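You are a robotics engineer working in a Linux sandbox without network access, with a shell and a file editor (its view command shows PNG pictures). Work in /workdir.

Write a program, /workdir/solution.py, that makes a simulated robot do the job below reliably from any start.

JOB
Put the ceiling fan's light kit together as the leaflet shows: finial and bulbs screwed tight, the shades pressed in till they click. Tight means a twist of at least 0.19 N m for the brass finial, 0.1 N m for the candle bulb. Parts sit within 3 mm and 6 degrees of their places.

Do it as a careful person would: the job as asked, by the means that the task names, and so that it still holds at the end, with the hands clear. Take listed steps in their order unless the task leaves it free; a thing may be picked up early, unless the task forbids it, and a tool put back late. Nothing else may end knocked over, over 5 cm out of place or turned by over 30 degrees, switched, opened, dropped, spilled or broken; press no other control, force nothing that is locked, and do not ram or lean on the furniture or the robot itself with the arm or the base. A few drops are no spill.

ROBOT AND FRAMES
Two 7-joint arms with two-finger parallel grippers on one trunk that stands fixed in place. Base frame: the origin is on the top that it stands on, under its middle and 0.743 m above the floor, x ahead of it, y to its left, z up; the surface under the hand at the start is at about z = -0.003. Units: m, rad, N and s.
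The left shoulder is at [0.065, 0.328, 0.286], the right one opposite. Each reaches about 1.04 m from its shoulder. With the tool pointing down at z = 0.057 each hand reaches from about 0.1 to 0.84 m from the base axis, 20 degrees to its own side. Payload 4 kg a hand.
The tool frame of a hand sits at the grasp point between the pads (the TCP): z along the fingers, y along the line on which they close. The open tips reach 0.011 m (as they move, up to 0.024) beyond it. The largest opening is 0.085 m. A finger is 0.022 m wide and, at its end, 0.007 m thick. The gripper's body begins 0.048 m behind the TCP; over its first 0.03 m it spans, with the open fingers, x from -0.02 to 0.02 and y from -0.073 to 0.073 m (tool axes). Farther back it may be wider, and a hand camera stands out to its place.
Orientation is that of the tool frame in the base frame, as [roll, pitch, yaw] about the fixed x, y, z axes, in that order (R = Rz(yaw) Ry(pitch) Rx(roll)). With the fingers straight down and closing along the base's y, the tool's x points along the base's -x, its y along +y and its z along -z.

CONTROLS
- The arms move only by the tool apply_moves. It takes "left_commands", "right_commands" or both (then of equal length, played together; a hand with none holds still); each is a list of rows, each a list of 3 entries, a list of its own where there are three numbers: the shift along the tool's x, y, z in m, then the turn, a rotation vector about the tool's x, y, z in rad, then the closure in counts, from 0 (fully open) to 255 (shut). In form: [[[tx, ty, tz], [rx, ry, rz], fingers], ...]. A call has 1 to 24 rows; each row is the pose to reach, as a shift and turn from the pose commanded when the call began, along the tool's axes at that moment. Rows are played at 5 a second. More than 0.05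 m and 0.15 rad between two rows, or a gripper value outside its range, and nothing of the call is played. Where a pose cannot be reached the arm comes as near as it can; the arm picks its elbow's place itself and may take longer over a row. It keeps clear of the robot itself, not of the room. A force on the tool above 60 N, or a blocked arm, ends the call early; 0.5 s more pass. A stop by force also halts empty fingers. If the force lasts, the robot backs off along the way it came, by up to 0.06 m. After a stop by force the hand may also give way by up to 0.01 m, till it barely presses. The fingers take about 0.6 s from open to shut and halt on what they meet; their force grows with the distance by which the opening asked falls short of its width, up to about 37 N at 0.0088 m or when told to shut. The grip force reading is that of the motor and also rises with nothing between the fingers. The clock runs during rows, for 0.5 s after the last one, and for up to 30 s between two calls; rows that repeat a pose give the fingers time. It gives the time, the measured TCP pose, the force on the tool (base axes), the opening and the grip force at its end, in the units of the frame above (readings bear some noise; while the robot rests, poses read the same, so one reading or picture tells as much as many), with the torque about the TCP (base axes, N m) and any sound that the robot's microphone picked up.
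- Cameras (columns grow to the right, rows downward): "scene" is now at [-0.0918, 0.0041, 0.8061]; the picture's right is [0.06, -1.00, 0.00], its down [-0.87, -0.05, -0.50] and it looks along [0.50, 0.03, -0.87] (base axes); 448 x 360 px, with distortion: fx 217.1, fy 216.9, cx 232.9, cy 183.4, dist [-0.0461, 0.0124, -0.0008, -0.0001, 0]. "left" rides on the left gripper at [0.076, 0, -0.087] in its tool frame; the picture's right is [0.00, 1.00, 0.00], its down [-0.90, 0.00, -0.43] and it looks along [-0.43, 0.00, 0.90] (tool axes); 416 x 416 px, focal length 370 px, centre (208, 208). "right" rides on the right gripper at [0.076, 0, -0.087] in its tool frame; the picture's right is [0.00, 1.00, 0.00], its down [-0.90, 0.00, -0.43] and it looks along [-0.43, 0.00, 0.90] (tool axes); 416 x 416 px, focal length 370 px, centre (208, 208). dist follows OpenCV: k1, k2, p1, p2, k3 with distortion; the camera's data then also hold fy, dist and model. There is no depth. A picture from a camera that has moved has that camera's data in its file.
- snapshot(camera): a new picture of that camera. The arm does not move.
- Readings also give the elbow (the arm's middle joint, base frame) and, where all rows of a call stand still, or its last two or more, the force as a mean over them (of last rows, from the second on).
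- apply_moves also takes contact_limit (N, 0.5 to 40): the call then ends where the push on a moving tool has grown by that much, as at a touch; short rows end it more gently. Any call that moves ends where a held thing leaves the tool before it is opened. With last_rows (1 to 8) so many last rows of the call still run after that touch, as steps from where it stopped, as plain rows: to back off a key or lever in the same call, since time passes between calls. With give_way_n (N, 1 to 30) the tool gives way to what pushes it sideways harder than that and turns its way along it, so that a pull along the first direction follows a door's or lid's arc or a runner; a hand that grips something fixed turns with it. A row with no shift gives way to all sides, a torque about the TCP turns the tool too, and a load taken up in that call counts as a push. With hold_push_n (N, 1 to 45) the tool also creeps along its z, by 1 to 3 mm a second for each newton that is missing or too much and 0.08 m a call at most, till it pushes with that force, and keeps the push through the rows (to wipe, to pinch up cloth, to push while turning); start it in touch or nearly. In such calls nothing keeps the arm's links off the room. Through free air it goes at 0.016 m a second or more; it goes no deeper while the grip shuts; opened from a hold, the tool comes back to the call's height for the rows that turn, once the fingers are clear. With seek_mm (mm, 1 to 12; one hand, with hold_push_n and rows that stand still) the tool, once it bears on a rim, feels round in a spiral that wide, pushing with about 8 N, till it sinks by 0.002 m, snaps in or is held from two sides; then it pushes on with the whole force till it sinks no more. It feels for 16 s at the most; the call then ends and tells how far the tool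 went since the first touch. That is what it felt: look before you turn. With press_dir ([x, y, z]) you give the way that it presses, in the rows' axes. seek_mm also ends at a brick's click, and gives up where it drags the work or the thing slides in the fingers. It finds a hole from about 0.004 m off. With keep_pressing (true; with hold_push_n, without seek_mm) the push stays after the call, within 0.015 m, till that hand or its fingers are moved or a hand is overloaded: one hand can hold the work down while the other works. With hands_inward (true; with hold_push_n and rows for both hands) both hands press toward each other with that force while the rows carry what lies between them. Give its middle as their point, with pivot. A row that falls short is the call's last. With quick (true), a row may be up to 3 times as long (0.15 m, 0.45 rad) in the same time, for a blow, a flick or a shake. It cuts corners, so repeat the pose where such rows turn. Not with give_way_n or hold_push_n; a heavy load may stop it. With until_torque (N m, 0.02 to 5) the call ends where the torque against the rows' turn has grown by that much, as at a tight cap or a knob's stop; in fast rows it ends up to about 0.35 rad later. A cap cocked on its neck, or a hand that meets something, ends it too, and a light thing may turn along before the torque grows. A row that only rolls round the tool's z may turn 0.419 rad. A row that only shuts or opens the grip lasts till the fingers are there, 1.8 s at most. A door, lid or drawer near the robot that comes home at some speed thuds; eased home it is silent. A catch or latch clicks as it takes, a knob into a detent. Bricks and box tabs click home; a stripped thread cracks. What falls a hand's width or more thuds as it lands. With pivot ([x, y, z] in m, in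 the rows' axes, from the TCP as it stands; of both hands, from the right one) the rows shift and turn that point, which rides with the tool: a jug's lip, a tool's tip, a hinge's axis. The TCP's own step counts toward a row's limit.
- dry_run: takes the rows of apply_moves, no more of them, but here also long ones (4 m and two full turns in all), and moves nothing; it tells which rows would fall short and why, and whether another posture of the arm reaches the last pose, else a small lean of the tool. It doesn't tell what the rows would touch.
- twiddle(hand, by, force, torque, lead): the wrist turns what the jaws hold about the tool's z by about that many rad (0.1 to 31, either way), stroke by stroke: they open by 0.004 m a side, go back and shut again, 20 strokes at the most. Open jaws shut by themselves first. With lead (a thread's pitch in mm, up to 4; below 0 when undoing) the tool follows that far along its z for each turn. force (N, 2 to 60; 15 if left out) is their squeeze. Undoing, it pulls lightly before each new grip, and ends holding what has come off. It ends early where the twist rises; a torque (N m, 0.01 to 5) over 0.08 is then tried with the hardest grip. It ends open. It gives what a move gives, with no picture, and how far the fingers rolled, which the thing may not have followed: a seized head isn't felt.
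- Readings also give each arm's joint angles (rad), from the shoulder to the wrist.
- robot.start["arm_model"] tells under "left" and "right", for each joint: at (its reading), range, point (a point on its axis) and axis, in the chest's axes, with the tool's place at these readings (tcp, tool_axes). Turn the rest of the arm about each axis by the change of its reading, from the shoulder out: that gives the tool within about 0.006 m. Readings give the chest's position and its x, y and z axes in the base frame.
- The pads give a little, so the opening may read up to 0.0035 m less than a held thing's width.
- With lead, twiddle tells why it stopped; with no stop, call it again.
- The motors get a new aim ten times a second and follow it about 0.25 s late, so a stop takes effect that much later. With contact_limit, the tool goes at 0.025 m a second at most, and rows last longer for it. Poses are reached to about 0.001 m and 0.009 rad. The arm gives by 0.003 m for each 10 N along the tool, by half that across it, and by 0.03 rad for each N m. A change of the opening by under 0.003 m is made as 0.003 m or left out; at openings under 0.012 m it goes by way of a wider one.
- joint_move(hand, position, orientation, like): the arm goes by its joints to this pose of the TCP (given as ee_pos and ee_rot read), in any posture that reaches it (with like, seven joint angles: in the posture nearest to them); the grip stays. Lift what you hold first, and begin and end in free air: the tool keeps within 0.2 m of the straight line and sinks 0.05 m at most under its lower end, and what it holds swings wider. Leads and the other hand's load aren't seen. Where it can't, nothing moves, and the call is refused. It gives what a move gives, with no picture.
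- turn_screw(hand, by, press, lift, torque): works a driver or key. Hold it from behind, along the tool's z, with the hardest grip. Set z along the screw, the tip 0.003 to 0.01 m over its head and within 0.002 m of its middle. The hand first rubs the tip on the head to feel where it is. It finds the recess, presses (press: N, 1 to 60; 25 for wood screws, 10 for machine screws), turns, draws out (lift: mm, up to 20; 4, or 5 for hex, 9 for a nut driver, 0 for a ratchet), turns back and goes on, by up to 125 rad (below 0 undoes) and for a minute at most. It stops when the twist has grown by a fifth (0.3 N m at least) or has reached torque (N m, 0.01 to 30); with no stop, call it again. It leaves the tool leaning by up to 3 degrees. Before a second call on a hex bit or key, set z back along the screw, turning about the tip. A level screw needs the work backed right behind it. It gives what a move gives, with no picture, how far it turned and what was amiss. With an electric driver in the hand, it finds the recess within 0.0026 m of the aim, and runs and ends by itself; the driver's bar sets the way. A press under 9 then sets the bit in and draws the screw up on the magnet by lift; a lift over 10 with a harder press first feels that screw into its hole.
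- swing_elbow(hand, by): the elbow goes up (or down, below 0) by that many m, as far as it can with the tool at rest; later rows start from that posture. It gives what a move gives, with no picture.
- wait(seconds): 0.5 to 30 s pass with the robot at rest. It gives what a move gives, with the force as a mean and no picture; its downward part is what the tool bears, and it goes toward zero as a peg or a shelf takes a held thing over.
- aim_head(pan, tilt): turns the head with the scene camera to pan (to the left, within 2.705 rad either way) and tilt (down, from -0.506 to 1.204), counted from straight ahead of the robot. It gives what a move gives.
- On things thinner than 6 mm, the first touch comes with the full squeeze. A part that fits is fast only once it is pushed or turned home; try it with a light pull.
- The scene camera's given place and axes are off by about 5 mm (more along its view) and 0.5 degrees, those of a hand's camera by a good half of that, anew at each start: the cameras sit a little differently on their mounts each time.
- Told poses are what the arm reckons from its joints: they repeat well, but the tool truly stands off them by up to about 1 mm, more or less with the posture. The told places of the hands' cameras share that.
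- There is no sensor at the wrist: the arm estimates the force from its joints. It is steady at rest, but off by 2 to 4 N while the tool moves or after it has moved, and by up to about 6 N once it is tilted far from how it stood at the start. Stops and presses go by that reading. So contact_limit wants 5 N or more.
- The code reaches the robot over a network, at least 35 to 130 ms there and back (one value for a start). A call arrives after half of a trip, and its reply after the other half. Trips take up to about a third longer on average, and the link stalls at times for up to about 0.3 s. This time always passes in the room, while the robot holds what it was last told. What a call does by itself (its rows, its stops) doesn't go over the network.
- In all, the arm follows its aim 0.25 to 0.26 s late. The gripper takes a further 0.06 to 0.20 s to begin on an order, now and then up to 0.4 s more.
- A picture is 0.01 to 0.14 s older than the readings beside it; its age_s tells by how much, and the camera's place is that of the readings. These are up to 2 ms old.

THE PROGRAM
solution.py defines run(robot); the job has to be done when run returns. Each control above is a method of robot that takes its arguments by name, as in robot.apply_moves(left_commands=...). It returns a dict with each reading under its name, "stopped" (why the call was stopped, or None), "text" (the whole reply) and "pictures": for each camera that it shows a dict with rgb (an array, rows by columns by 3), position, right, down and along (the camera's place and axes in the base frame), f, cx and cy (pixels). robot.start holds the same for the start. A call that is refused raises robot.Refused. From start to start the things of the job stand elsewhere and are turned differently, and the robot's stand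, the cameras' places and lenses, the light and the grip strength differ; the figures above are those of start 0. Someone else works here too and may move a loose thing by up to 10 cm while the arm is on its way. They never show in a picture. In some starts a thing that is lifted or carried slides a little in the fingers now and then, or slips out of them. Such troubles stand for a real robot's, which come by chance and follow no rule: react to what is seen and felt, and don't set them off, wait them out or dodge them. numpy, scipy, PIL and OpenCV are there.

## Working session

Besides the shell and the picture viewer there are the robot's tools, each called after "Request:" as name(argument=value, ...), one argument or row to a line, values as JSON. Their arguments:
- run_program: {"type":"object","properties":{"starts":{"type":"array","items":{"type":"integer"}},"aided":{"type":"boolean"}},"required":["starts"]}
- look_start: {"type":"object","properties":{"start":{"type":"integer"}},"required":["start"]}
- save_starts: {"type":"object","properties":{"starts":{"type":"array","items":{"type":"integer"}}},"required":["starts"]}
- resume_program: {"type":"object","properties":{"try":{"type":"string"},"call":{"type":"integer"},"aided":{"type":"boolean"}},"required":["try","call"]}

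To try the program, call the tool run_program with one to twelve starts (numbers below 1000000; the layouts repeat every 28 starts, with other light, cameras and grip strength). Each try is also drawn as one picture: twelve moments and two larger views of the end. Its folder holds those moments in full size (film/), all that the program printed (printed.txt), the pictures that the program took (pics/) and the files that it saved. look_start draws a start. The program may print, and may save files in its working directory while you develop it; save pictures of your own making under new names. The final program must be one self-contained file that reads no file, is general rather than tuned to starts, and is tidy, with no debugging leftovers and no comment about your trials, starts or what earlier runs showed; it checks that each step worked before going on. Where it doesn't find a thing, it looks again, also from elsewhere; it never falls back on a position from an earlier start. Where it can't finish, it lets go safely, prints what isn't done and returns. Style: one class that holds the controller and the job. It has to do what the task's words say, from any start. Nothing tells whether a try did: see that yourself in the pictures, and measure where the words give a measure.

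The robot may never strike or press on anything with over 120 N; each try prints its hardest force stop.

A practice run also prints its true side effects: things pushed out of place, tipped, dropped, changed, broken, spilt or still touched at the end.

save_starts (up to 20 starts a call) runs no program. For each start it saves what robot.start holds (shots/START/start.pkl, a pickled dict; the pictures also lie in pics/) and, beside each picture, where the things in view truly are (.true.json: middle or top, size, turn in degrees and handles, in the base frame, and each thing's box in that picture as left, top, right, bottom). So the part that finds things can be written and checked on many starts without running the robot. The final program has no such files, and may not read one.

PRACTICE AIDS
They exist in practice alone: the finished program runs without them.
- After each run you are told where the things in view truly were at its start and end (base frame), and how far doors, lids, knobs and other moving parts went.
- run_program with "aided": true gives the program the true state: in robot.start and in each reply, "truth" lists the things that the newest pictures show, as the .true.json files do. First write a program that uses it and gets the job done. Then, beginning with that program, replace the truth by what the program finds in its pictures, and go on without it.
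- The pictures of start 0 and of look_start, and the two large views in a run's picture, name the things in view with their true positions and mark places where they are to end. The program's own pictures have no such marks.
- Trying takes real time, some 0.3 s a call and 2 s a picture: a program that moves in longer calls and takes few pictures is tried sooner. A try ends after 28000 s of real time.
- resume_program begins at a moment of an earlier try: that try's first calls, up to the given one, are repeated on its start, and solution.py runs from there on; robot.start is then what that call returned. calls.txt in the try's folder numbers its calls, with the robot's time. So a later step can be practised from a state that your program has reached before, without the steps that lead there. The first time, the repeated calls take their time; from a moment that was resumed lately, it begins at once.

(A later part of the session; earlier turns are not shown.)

Request:
run_program(
  starts=[18,19,20,21,22,23,24,25,26,27,42,43],
)

```text
start 18: the program ran to its end; ended at 1601 s after 640 calls; force stops 0; side effects: none; picture: runs/049_start18/film.png
truly, at the start (base frame, m): fan light fitter middle [0.509, 0.078, 0.036], turned 177.0 degrees; brass centre cover middle [0.318, 0.269, 0.012], turned 168.0 degrees; brass finial middle [0.252, 0.275, 0.014], turned -8.0 degrees; candle bulb middle [0.27, 0.222, 0.017], turned 132.0 degrees; candle bulb middle [0.195, 0.004, 0.011], turned -77.0 degrees; candle bulb middle [0.24, 0.224, 0.043], turned 168.0 degrees; candle bulb middle [0.369, 0.034, 0.011], turned 114.0 degrees; amber tulip shade middle [0.921, 0.284, 0.042], turned -153.0 degrees; amber tulip shade middle [0.766, 0.237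, 0.042], turned -107.0 degrees; amber tulip shade middle [0.77, -0.012, 0.036], turned -151.0 degrees; amber tulip shade middle [0.753, 0.127, 0.042], turned 173.0 degrees; fan light leaflet middle [0.463, -0.22, 0.129], turned 175.0 degrees; bulb board middle [0.269, 0.203, 0.007], turned 168.0 degrees; shade board middle [0.82, 0.18, 0.0], turned 173.0 degrees
truly, at the end (base frame, m): fan light fitter middle [0.51, 0.081, 0.036], turned 171.0 degrees; brass centre cover middle [0.511, 0.081, 0.051], turned 133.0 degrees; brass finial middle [0.51, 0.081, 0.078], turned 78.0 degrees; candle bulb middle [0.44, 0.029, 0.083], turned 144.0 degrees; candle bulb middle [0.562, 0.01, 0.083], turned 145.0 degrees; candle bulb middle [0.581, 0.133, 0.083], turned 42.0 degrees; candle bulb middle [0.458, 0.151, 0.083], turned -114.0 degrees; amber tulip shade middle [0.44, 0.029, 0.075], turned 72.0 degrees; amber tulip shade middle [0.562, 0.01, 0.075], turned 148.0 degrees; amber tulip shade middle [0.581, 0.133, 0.075], turned -91.0 degrees; amber tulip shade middle [0.458, 0.151, 0.075], turned -8.0 degrees; keep carton short first flap middle [0.429, -0.536, 0.184], turned to 141.3 degrees (shut 0.0, open 190.0); keep carton long front flap middle [0.255, -0.705, 0.186], turned to 143.6 degrees (shut 0.0, open 190.0)
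truly, parts that move: keep carton short first flap turns from 0 (shut) to 190 (open) degrees: 141.3 at the start, 141.3 to 141.3 on the way, 141.3 at the end; keep carton long front flap turns from 0 (shut) to 190 (open) degrees: 143.6 at the start, 143.6 to 143.6 on the way, 143.6 at the end
Setback: the shade is not between the fingers.
The light kit is put together.
t 1600.6 cpu 171 calls 640 pics 134 undone [] MB 237

start 19: the program ran to its end; ended at 1740 s after 674 calls; force stops 0; side effects: none; picture: runs/049_start19/film.png
truly, at the start (base frame, m): fan light fitter middle [0.505, 0.09, 0.035], turned -5.0 degrees; brass centre cover middle [0.338, 0.3, 0.009], turned 177.0 degrees; brass finial middle [0.239, 0.301, 0.011], turned 59.0 degrees; candle bulb middle [0.334, 0.232, 0.043], turned 177.0 degrees; candle bulb middle [0.294, 0.139, 0.014], turned -29.0 degrees; candle bulb middle [0.224, 0.23, 0.013], turned -32.0 degrees; candle bulb middle [0.228, 0.173, 0.014], turned -14.0 degrees; amber tulip shade middle [0.862, 0.235, 0.041], turned -4.0 degrees; amber tulip shade middle [0.752, 0.244, 0.041], turned -177.0 degrees; amber tulip shade middle [0.884, 0.126, 0.041], turned -177.0 degrees; amber tulip shade middle [0.759, 0.119, 0.041], turned -177.0 degrees; fan light leaflet middle [0.426, -0.214, 0.124], turned 180.0 degrees; bulb board middle [0.296, 0.219, 0.002], turned 177.0 degrees
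truly, at the end (base frame, m): fan light fitter middle [0.494, 0.096, 0.035], turned -8.0 degrees; brass centre cover middle [0.494, 0.096, 0.052], turned 161.0 degrees; brass finial middle [0.494, 0.096, 0.082], turned 132.0 degrees; candle bulb middle [0.572, 0.155, 0.087], turned -53.0 degrees; candle bulb middle [0.435, 0.173, 0.087], turned 90.0 degrees; candle bulb middle [0.554, 0.018, 0.087], turned -152.0 degrees; candle bulb middle [0.416, 0.036, 0.087], turned 64.0 degrees; amber tulip shade middle [0.554, 0.018, 0.079], turned -106.0 degrees; amber tulip shade middle [0.435, 0.173, 0.079], turned 82.0 degrees; amber tulip shade middle [0.416, 0.036, 0.079], turned 79.0 degrees; amber tulip shade middle [0.572, 0.155, 0.079], turned -40.0 degrees; keep carton short first flap middle [0.442, -0.513, 0.188], turned to 150.1 degrees (shut 0.0, open 190.0); keep carton long front flap middle [0.241, -0.703, 0.163], turned to 179.5 degrees (shut 0.0, open 190.0)
truly, parts that move: keep carton short first flap turns from 0 (shut) to 190 (open) degrees: 150.1 at the start, 150.1 to 150.1 on the way, 150.1 at the end; keep carton long front flap turns from 0 (shut) to 190 (open) degrees: 179.5 at the start, 179.5 to 179.5 on the way, 179.5 at the end; keep carton long rear flap turns from 0 (shut) to 190 (open) degrees: 184.4 at the start, 184.4 to 184.4 on the way, 184.4 at the end; keep carton short second flap turns from 0 (shut) to 190 (open) degrees: 120 at the start, 120 to 120 on the way, 120 at the end
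The light kit is put together.
t 1740.3 cpu 160 calls 671 pics 134 undone [] MB 238

start 20: the program ran to its end; ended at 1597 s after 664 calls; force stops 0; side effects: none; picture: runs/049_start20/film.png
truly, at the start (base frame, m): fan light fitter middle [0.527, 0.023, 0.036], turned 110.0 degrees; brass centre cover middle [0.331, 0.275, 0.011], turned -29.0 degrees; brass finial middle [0.255, 0.27, 0.017], turned 177.0 degrees; candle bulb middle [0.169, 0.243, 0.01], turned 137.0 degrees; candle bulb middle [0.366, 0.122, 0.016], turned -98.0 degrees; candle bulb middle [0.344, 0.169, 0.016], turned -140.0 degrees; candle bulb middle [0.219, 0.081, 0.016], turned 36.0 degrees; amber tulip shade middle [0.936, 0.222, 0.042], turned 5.0 degrees; amber tulip shade middle [0.756, 0.23, 0.042], turned 177.0 degrees; amber tulip shade middle [0.898, 0.05, 0.042], turned -120.0 degrees; amber tulip shade middle [0.733, -0.052, 0.028], turned -9.0 degrees; fan light leaflet middle [0.462, -0.245, 0.126], turned -178.0 degrees; bulb board middle [0.299, 0.187, 0.005], turned 177.0 degrees
truly, at the end (base frame, m): fan light fitter middle [0.518, 0.024, 0.036], turned 109.0 degrees; brass centre cover middle [0.518, 0.024, 0.053], turned -58.0 degrees; brass finial middle [0.518, 0.024, 0.081], turned 164.0 degrees; candle bulb middle [0.477, -0.061, 0.086], turned -48.0 degrees; candle bulb middle [0.433, 0.064, 0.086], turned 56.0 degrees; candle bulb middle [0.603, -0.017, 0.086], turned -95.0 degrees; candle bulb middle [0.559, 0.109, 0.086], turned -101.0 degrees; amber tulip shade middle [0.603, -0.017, 0.078], turned -101.0 degrees; amber tulip shade middle [0.559, 0.109, 0.078], turned 117.0 degrees; amber tulip shade middle [0.433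, 0.064, 0.078], turned 144.0 degrees; amber tulip shade middle [0.477, -0.061, 0.078], turned 93.0 degrees; keep carton short first flap middle [0.472, -0.55, 0.195], turned to 136.8 degrees (shut 0.0, open 190.0); keep carton long front flap middle [0.294, -0.733, 0.188], turned to 150.2 degrees (shut 0.0, open 190.0)
truly, parts that move: keep carton short first flap turns from 0 (shut) to 190 (open) degrees: 136.8 at the start, 136.8 to 136.8 on the way, 136.8 at the end; keep carton long front flap turns from 0 (shut) to 190 (open) degrees: 150.2 at the start, 150.2 to 150.2 on the way, 150.2 at the end
The light kit is put together.
t 1597.1 cpu 161 calls 662 pics 138 undone [] MB 255

start 21: the program ran to its end; ended at 1715 s after 686 calls; force stops 0; side effects: none; picture: runs/049_start21/film.png
truly, at the start (base frame, m): fan light fitter middle [0.472, 0.063, 0.038], turned -7.0 degrees; brass centre cover middle [0.298, 0.297, 0.013], turned 175.0 degrees; brass finial middle [0.171, 0.212, 0.015], turned 125.0 degrees; candle bulb middle [0.3, 0.181, 0.017], turned 162.0 degrees; candle bulb middle [0.192, 0.32, 0.017], turned 22.0 degrees; candle bulb middle [0.215, 0.2, 0.017], turned 75.0 degrees; candle bulb middle [0.309, 0.092, 0.017], turned -29.0 degrees; amber tulip shade middle [0.846, 0.219, 0.044], turned 0.0 degrees; amber tulip shade middle [0.703, 0.265, 0.044], turned -41.0 degrees; amber tulip shade middle [0.85, 0.087, 0.044], turned -122.0 degrees; amber tulip shade middle [0.703, 0.116, 0.044], turned 175.0 degrees; fan light leaflet middle [0.352, -0.174, 0.128], turned 166.0 degrees; bulb board middle [0.255, 0.217, 0.006], turned 175.0 degrees
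truly, at the end (base frame, m): fan light fitter middle [0.472, 0.067, 0.038], turned -12.0 degrees; brass centre cover middle [0.472, 0.067, 0.056], turned 139.0 degrees; brass finial middle [0.472, 0.067, 0.085], turned -102.0 degrees; candle bulb middle [0.525, -0.013, 0.09], turned -121.0 degrees; candle bulb middle [0.391, 0.014, 0.09], turned 58.0 degrees; candle bulb middle [0.418, 0.148, 0.09], turned -57.0 degrees; candle bulb middle [0.553, 0.121, 0.09], turned 167.0 degrees; amber tulip shade middle [0.525, -0.013, 0.082], turned -106.0 degrees; amber tulip shade middle [0.418, 0.148, 0.082], turned -135.0 degrees; amber tulip shade middle [0.391, 0.014, 0.082], turned 89.0 degrees; amber tulip shade middle [0.553, 0.121, 0.082], turned 147.0 degrees; keep carton short first flap middle [0.407, -0.51, 0.176], turned to 162.1 degrees (shut 0.0, open 190.0); keep carton long front flap middle [0.212, -0.702, 0.155], turned to 187.0 degrees (shut 0.0, open 190.0); keep carton long rear flap middle [0.568, -0.731, 0.166], turned to 176.0 degrees (shut 0.0, open 190.0)
truly, parts that move: keep carton short first flap turns from 0 (shut) to 190 (open) degrees: 162.1 at the start, 162.1 to 162.1 on the way, 162.1 at the end; keep carton long rear flap turns from 0 (shut) to 190 (open) degrees: 176 at the start, 176 to 176 on the way, 176 at the end; keep carton long front flap turns from 0 (shut) to 190 (open) degrees: 187 at the start, 187 to 187 on the way, 187 at the end
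The light kit is put together.
t 1714.9 cpu 161 calls 682 pics 138 undone [] MB 238

start 22: the program ran to its end; ended at 1625 s after 629 calls; force stops 0; side effects: none; picture: runs/049_start22/film.png
truly, at the start (base frame, m): fan light fitter middle [0.503, 0.182, 0.037], turned -171.0 degrees; brass centre cover middle [0.295, 0.339, 0.012], turned -175.0 degrees; brass finial middle [0.154, 0.276, 0.008], turned 140.0 degrees; candle bulb middle [0.24, 0.238, 0.017], turned 114.0 degrees; candle bulb middle [0.233, 0.141, 0.017], turned 160.0 degrees; candle bulb middle [0.158, 0.203, 0.011], turned 168.0 degrees; candle bulb middle [0.305, 0.121, 0.013], turned -123.0 degrees; amber tulip shade middle [0.876, 0.37, 0.043], turned -135.0 degrees; amber tulip shade middle [0.71, 0.359, 0.043], turned -70.0 degrees; amber tulip shade middle [0.866, 0.242, 0.043], turned -1.0 degrees; amber tulip shade middle [0.738, 0.251, 0.043], turned -175.0 degrees; fan light leaflet middle [0.537, -0.114, 0.127], turned -173.0 degrees; bulb board middle [0.267, 0.255, 0.006], turned -175.0 degrees
truly, at the end (base frame, m): fan light fitter middle [0.499, 0.177, 0.037], turned -179.0 degrees; brass centre cover middle [0.499, 0.176, 0.054], turned 128.0 degrees; brass finial middle [0.499, 0.177, 0.083], turned 65.0 degrees; candle bulb middle [0.433, 0.109, 0.088], turned 169.0 degrees; candle bulb middle [0.564, 0.245, 0.088], turned 47.0 degrees; candle bulb middle [0.431, 0.242, 0.088], turned 12.0 degrees; candle bulb middle [0.567, 0.111, 0.088], turned 101.0 degrees; amber tulip shade middle [0.433, 0.109, 0.079], turned 60.0 degrees; amber tulip shade middle [0.431, 0.242, 0.079], turned -163.0 degrees; amber tulip shade middle [0.567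, 0.111, 0.079], turned -120.0 degrees; amber tulip shade middle [0.564, 0.245, 0.079], turned 110.0 degrees; keep carton short first flap middle [0.544, -0.454, 0.196], turned to 133.3 degrees (shut 0.0, open 190.0); keep carton long front flap middle [0.387, -0.657, 0.153], turned to 185.2 degrees (shut 0.0, open 190.0)
truly, parts that move: keep carton short first flap turns from 0 (shut) to 190 (open) degrees: 133.3 at the start, 133.3 to 133.3 on the way, 133.3 at the end; keep carton long front flap turns from 0 (shut) to 190 (open) degrees: 185.2 at the start, 185.2 to 185.2 on the way, 185.2 at the end; keep carton long rear flap turns from 0 (shut) to 190 (open) degrees: 166.1 at the start, 166.1 to 166.1 on the way, 166.1 at the end
The light kit is put together.
t 1625.3 cpu 145 calls 628 pics 127 undone [] MB 236

start 23: the program ran to its end; ended at 1726 s after 679 calls; force stops 0; side effects: none; picture: runs/049_start23/film.png
truly, at the start (base frame, m): fan light fitter middle [0.501, 0.039, 0.031], turned 65.0 degrees; brass centre cover middle [0.326, 0.285, 0.008], turned 174.0 degrees; brass finial middle [0.247, 0.294, 0.014], turned 174.0 degrees; candle bulb middle [0.319, 0.224, 0.039], turned 174.0 degrees; candle bulb middle [0.152, 0.059, 0.006], turned 62.0 degrees; candle bulb middle [0.224, 0.195, 0.012], turned 1.0 degrees; candle bulb middle [0.257, -0.053, 0.007], turned 54.0 degrees; amber tulip shade middle [0.889, 0.245, 0.038], turned -33.0 degrees; amber tulip shade middle [0.733, 0.222, 0.038], turned 90.0 degrees; amber tulip shade middle [0.859, 0.113, 0.038], turned 176.0 degrees; amber tulip shade middle [0.754, -0.025, 0.024], turned 8.0 degrees; fan light leaflet middle [0.539, -0.219, 0.124],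 turned 178.0 degrees; bulb board middle [0.284, 0.213, 0.002], turned 174.0 degrees
truly, at the end (base frame, m): fan light fitter middle [0.498, 0.041, 0.031], turned 61.0 degrees; brass centre cover middle [0.498, 0.041, 0.047], turned 142.0 degrees; brass finial middle [0.498, 0.041, 0.074], turned 122.0 degrees; candle bulb middle [0.584, 0.066, 0.079], turned -155.0 degrees; candle bulb middle [0.413, 0.017, 0.079], turned -147.0 degrees; candle bulb middle [0.523, -0.044, 0.079], turned 66.0 degrees; candle bulb middle [0.474, 0.127, 0.079], turned -56.0 degrees; amber tulip shade middle [0.523, -0.044, 0.071], turned -151.0 degrees; amber tulip shade middle [0.584, 0.066, 0.071], turned 44.0 degrees; amber tulip shade middle [0.474, 0.127, 0.071], turned 44.0 degrees; amber tulip shade middle [0.413, 0.017, 0.071], turned 15.0 degrees; keep carton short first flap middle [0.441, -0.512, 0.202], turned to 138.8 degrees (shut 0.0, open 190.0); keep carton long front flap middle [0.242, -0.703, 0.182], turned to 165.1 degrees (shut 0.0, open 190.0)
truly, parts that move: keep carton short first flap turns from 0 (shut) to 190 (open) degrees: 138.8 at the start, 138.8 to 138.8 on the way, 138.8 at the end; keep carton long rear flap turns from 0 (shut) to 190 (open) degrees: 183.5 at the start, 183.5 to 183.5 on the way, 183.5 at the end; keep carton long front flap turns from 0 (shut) to 190 (open) degrees: 165.1 at the start, 165.1 to 165.1 on the way, 165.1 at the end
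The light kit is put together.
t 1725.9 cpu 192 calls 676 pics 150 undone [] MB 259

start 24: the program ran to its end; ended at 1643 s after 650 calls; force stops 0; side effects: none; picture: runs/049_start24/film.png
truly, at the start (base frame, m): fan light fitter middle [0.525, 0.12, 0.034], turned 158.0 degrees; brass centre cover middle [0.318, 0.315, 0.011], turned 177.0 degrees; brass finial middle [0.212, 0.316, 0.013], turned -170.0 degrees; candle bulb middle [0.325, 0.214, 0.015], turned 134.0 degrees; candle bulb middle [0.206, -0.016, 0.01], turned 58.0 degrees; candle bulb middle [0.249, 0.258, 0.042], turned 177.0 degrees; candle bulb middle [0.246, 0.188, 0.042], turned 177.0 degrees; amber tulip shade middle [0.88, 0.354, 0.04], turned -122.0 degrees; amber tulip shade middle [0.731, 0.338, 0.04], turned 163.0 degrees; amber tulip shade middle [0.848, 0.202, 0.04], turned 178.0 degrees; amber tulip shade middle [0.74, 0.21, 0.04], turned 81.0 degrees; fan light leaflet middle [0.449, -0.152, 0.128], turned -169.0 degrees; bulb board middle [0.281, 0.242, 0.005], turned 177.0 degrees
truly, at the end (base frame, m): fan light fitter middle [0.522, 0.118, 0.034], turned 153.0 degrees; brass centre cover middle [0.523, 0.119, 0.05], turned 143.0 degrees; brass finial middle [0.522, 0.118, 0.076], turned 157.0 degrees; candle bulb middle [0.44, 0.091, 0.081], turned 37.0 degrees; candle bulb middle [0.55, 0.035, 0.081], turned 111.0 degrees; candle bulb middle [0.605, 0.146, 0.081], turned 141.0 degrees; candle bulb middle [0.495, 0.201, 0.081], turned -128.0 degrees; amber tulip shade middle [0.44, 0.091, 0.073], turned -19.0 degrees; amber tulip shade middle [0.605, 0.146, 0.073], turned 118.0 degrees; amber tulip shade middle [0.55, 0.035,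 0.073], turned 75.0 degrees; amber tulip shade middle [0.495, 0.201, 0.073], turned -11.0 degrees; keep carton short first flap middle [0.514, -0.483, 0.19], turned to 140.8 degrees (shut 0.0, open 190.0); keep carton long front flap middle [0.351, -0.681, 0.179], turned to 158.4 degrees (shut 0.0, open 190.0)
truly, parts that move: keep carton short first flap turns from 0 (shut) to 190 (open) degrees: 140.8 at the start, 140.8 to 140.8 on the way, 140.8 at the end; keep carton long front flap turns from 0 (shut) to 190 (open) degrees: 158.4 at the start, 158.4 to 158.4 on the way, 158.4 at the end; keep carton long rear flap turns from 0 (shut) to 190 (open) degrees: 186.3 at the start, 186.3 to 186.3 on the way, 186.3 at the end
The light kit is put together.
t 1642.5 cpu 148 calls 650 pics 132 undone [] MB 237

start 25: the program ran to its end; ended at 1643 s after 639 calls; force stops 0; side effects: none; picture: runs/049_start25/film.png
truly, at the start (base frame, m): fan light fitter middle [0.431, 0.034, 0.035], turned -5.0 degrees; brass centre cover middle [0.277, 0.261, 0.011], turned 177.0 degrees; brass finial middle [0.197, 0.265, 0.018], turned 177.0 degrees; candle bulb middle [0.262, 0.155, 0.016], turned 17.0 degrees; candle bulb middle [0.263, 0.086, 0.016], turned 171.0 degrees; candle bulb middle [0.095, 0.175, 0.01], turned 0.0 degrees; candle bulb middle [0.201, 0.13, 0.043], turned 177.0 degrees; amber tulip shade middle [0.862, 0.204, 0.041], turned 166.0 degrees; amber tulip shade middle [0.739, 0.222, 0.041], turned -80.0 degrees; amber tulip shade middle [0.82, 0.09, 0.041], turned 177.0 degrees; amber tulip shade middle [0.716, -0.032, 0.035], turned -98.0 degrees; fan light leaflet middle [0.549, -0.236, 0.128], turned -172.0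 degrees; bulb board middle [0.239, 0.186, 0.006], turned 177.0 degrees
truly, at the end (base frame, m): fan light fitter middle [0.427, 0.04, 0.035], turned -11.0 degrees; brass centre cover middle [0.427, 0.039, 0.052], turned 142.0 degrees; brass finial middle [0.427, 0.04, 0.079], turned -46.0 degrees; candle bulb middle [0.477, -0.035, 0.084], turned -86.0 degrees; candle bulb middle [0.352, -0.011, 0.084], turned -36.0 degrees; candle bulb middle [0.376, 0.115, 0.084], turned 156.0 degrees; candle bulb middle [0.502, 0.091, 0.084], turned 124.0 degrees; amber tulip shade middle [0.477, -0.035, 0.076], turned 29.0 degrees; amber tulip shade middle [0.376, 0.115, 0.076], turned 172.0 degrees; amber tulip shade middle [0.352, -0.011, 0.076], turned 42.0 degrees; amber tulip shade middle [0.502, 0.091, 0.076], turned 170.0 degrees; keep carton short first flap middle [0.411, -0.555, 0.184], turned to 143.3 degrees (shut 0.0, open 190.0); keep carton long front flap middle [0.249, -0.736, 0.196], turned to 132.2 degrees (shut 0.0, open 190.0); keep carton long rear flap middle [0.567, -0.752, 0.176], turned to 157.4 degrees (shut 0.0, open 190.0)
truly, parts that move: keep carton short first flap turns from 0 (shut) to 190 (open) degrees: 143.3 at the start, 143.3 to 143.3 on the way, 143.3 at the end; keep carton long rear flap turns from 0 (shut) to 190 (open) degrees: 157.4 at the start, 157.4 to 157.4 on the way, 157.4 at the end; keep carton long front flap turns from 0 (shut) to 190 (open) degrees: 132.2 at the start, 132.2 to 132.2 on the way, 132.2 at the end
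The light kit is put together.
t 1642.7 cpu 161 calls 637 pics 131 undone [] MB 255

start 26: the program ran to its end; ended at 724 s after 209 calls; force stops 0; side effects: fanlight bulb0 is still touched; picture: runs/049_start26/film.png
truly, at the start (base frame, m): fan light fitter middle [0.566, -0.093, 0.035], turned -93.0 degrees; brass centre cover middle [0.729, -0.315, 0.009], turned -6.0 degrees; brass finial middle [0.761, -0.195, 0.011], turned 24.0 degrees; candle bulb middle [0.736, -0.249, 0.043], turned -6.0 degrees; candle bulb middle [0.725, -0.124, 0.014], turned -34.0 degrees; candle bulb middle [0.844, -0.261, 0.014], turned 126.0 degrees; candle bulb middle [0.816, -0.146, 0.014], turned 0.0 degrees; amber tulip shade middle [0.168, -0.255, 0.041], turned -170.0 degrees; amber tulip shade middle [0.314, -0.285, 0.041], turned -102.0 degrees; amber tulip shade middle [0.189, -0.123, 0.041], turned 156.0 degrees; amber tulip shade middle [0.322, -0.151, 0.041], turned -2.0 degrees; fan light leaflet middle [0.656, 0.172, 0.125], turned 6.0 degrees; shade board middle [0.261, -0.207, -0.005], turned -2.0 degrees; bulb board middle [0.774, -0.238, 0.003], turned -6.0 degrees
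truly, at the end (base frame, m): fan light fitter middle [0.566, -0.093, 0.035], turned -93.0 degrees; brass centre cover middle [0.728, -0.315, 0.009], turned -6.0 degrees; brass finial middle [0.763, -0.197, 0.011], turned -45.0 degrees; candle bulb middle [0.327, -0.497, 0.438], turned 91.0 degrees; candle bulb middle [0.735, -0.111, 0.014], turned 51.0 degrees; candle bulb middle [0.33, -0.009, 0.008], turned -119.0 degrees; candle bulb middle [0.816, -0.13, 0.014], turned 85.0 degrees; amber tulip shade middle [0.168, -0.255, 0.041], turned -170.0 degrees; amber tulip shade middle [0.314, -0.285, 0.041], turned -102.0 degrees; amber tulip shade middle [0.189, -0.123, 0.041], turned 156.0 degrees; amber tulip shade middle [0.322, -0.151, 0.041], turned -2.0 degrees; keep carton short first flap middle [0.601, 0.49, 0.191], turned to 149.5 degrees (shut 0.0, open 190.0)
truly, parts that move: keep carton short first flap turns from 0 (shut) to 190 (open) degrees: 149.5 at the start, 149.5 to 149.5 on the way, 149.5 at the end; keep carton long front flap turns from 0 (shut) to 190 (open) degrees: 161.3 at the start, 161.3 to 161.3 on the way, 161.3 at the end
Setback: there is no clear way for the right arm.
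Setback: there is no clear way for the right arm.
Setback: there is no clear way for the right arm.
Setback: there is no clear way for the right arm.
Setback: there is no clear way for the right arm.
Setback: there is no clear way for the right arm.
Setback: there is no clear way for the right arm.
Setback: there is no clear way for the right arm.
Setback: there is no clear way for the right arm.
Setback: there is no clear way for the right arm.
Setback: there is no clear way for the right arm.
Setback: there is no clear way for the right arm.
Setback: there is no clear way for the right arm.
Setback: there is no clear way for the right arm.
Setback: there is no clear way for the right arm.
The hands could not be taken clear: there is no clear way for the right arm.
Not done: cover, finial, bulb, bulb, bulb, bulb, shade, shade, shade, shade.
t 724.0 cpu 239 calls 207 pics 57 undone ['cover', 'finial', 'bulb', 'bulb', 'bulb', 'bulb', 'shade', 'shade', 'shade', 'shade'] MB 257

start 27: the simulator could not run this start; take another

start 42: the program ran to its end; ended at 1675 s after 664 calls; force stops 0; side effects: none; picture: runs/049_start42/film.png
truly, at the start (base frame, m): fan light fitter middle [0.513, 0.027, 0.032], turned 93.0 degrees; brass centre cover middle [0.322, 0.279, 0.008], turned 179.0 degrees; brass finial middle [0.257, 0.28, 0.01], turned -43.0 degrees; candle bulb middle [0.321, 0.216, 0.04], turned 179.0 degrees; candle bulb middle [0.371, -0.022, 0.007], turned 105.0 degrees; candle bulb middle [0.251, 0.217, 0.04], turned 179.0 degrees; candle bulb middle [0.219, 0.092, 0.013], turned 18.0 degrees; amber tulip shade middle [0.912, 0.256, 0.039], turned 9.0 degrees; amber tulip shade middle [0.744, 0.241, 0.039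], turned 175.0 degrees; amber tulip shade middle [0.855, 0.083, 0.039], turned 79.0 degrees; amber tulip shade middle [0.734, 0.108, 0.039], turned 175.0 degrees; fan light leaflet middle [0.406, -0.204, 0.124], turned 178.0 degrees; bulb board middle [0.286, 0.202, 0.002], turned 179.0 degrees
truly, at the end (base frame, m): fan light fitter middle [0.512, 0.026, 0.032], turned 88.0 degrees; brass centre cover middle [0.512, 0.026, 0.049], turned 147.0 degrees; brass finial middle [0.512, 0.026, 0.077], turned 60.0 degrees; candle bulb middle [0.579, 0.088, 0.082], turned -36.0 degrees; candle bulb middle [0.45, 0.093, 0.082], turned -153.0 degrees; candle bulb middle [0.574, -0.041, 0.082], turned 145.0 degrees; candle bulb middle [0.445, -0.036, 0.082], turned -174.0 degrees; amber tulip shade middle [0.445, -0.036, 0.074], turned -124.0 degrees; amber tulip shade middle [0.574, -0.041, 0.074], turned 132.0 degrees; amber tulip shade middle [0.45, 0.093, 0.074], turned -115.0 degrees; amber tulip shade middle [0.579, 0.088, 0.074], turned 116.0 degrees; keep carton short first flap middle [0.44, -0.529, 0.193], turned to 138.8 degrees (shut 0.0, open 190.0); keep carton long front flap middle [0.254, -0.71, 0.188], turned to 150.2 degrees (shut 0.0, open 190.0)
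truly, parts that move: keep carton short first flap turns from 0 (shut) to 190 (open) degrees: 138.8 at the start, 138.8 to 138.8 on the way, 138.8 at the end; keep carton long front flap turns from 0 (shut) to 190 (open) degrees: 150.2 at the start, 150.2 to 150.2 on the way, 150.2 at the end
The light kit is put together.
t 1675.2 cpu 190 calls 664 pics 136 undone [] MB 253

start 43: the program ran to its end; ended at 1752 s after 700 calls; force stops 0; side effects: none; picture: runs/049_start43/film.png
truly, at the start (base frame, m): fan light fitter middle [0.516, 0.069, 0.031], turned -105.0 degrees; brass centre cover middle [0.282, 0.312, 0.008], turned 174.0 degrees; brass finial middle [0.203, 0.32, 0.014], turned 174.0 degrees; candle bulb middle [0.276, 0.251, 0.039], turned 174.0 degrees; candle bulb middle [0.188, 0.029, 0.007], turned -97.0 degrees; candle bulb middle [0.185, 0.281, 0.012], turned -12.0 degrees; candle bulb middle [0.305, 0.119, 0.012], turned 49.0 degrees; amber tulip shade middle [0.964, 0.378, 0.024], turned -13.0 degrees; amber tulip shade middle [0.707, 0.288, 0.037], turned -79.0 degrees; amber tulip shade middle [0.837, 0.159, 0.037], turned 177.0 degrees; amber tulip shade middle [0.722, 0.165, 0.037], turned 177.0 degrees; fan light leaflet middle [0.428, -0.172, 0.124], turned 177.0 degrees; bulb board middle [0.241, 0.24, 0.002], turned 174.0 degrees; keep carton short first flap middle [0.453, -0.469, 0.164], turned to 181.5 degrees (shut 0.0, open 190.0)
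truly, at the end (base frame, m): fan light fitter middle [0.526, 0.062, 0.031], turned -115.0 degrees; brass centre cover middle [0.526, 0.062, 0.047], turned 130.0 degrees; brass finial middle [0.526, 0.062, 0.074], turned 27.0 degrees; candle bulb middle [0.61, 0.092, 0.079], turned -52.0 degrees; candle bulb middle [0.556, -0.022, 0.079], turned 97.0 degrees; candle bulb middle [0.442, 0.031, 0.079], turned 144.0 degrees; candle bulb middle [0.496, 0.146, 0.079], turned 175.0 degrees; amber tulip shade middle [0.442, 0.031, 0.071], turned 69.0 degrees; amber tulip shade middle [0.496, 0.146, 0.071], turned 27.0 degrees; amber tulip shade middle [0.556, -0.022, 0.071], turned 69.0 degrees; amber tulip shade middle [0.61, 0.092, 0.071], turned -167.0 degrees; keep carton short first flap middle [0.453, -0.469, 0.164], turned to 181.5 degrees (shut 0.0, open 190.0); keep carton long front flap middle [0.267, -0.691, 0.209], turned to 143.8 degrees (shut 0.0, open 190.0)
truly, parts that move: keep carton short first flap turns from 0 (shut) to 190 (open) degrees: 181.5 at the start, 181.5 to 181.5 on the way, 181.5 at the end; keep carton long rear flap turns from 0 (shut) to 190 (open) degrees: 175.5 at the start, 175.5 to 175.5 on the way, 175.5 at the end; keep carton long front flap turns from 0 (shut) to 190 (open) degrees: 143.8 at the start, 143.8 to 143.8 on the way, 143.8 at the end
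The light kit is put together.
t 1751.6 cpu 175 calls 698 pics 144 undone [] MB 252
```

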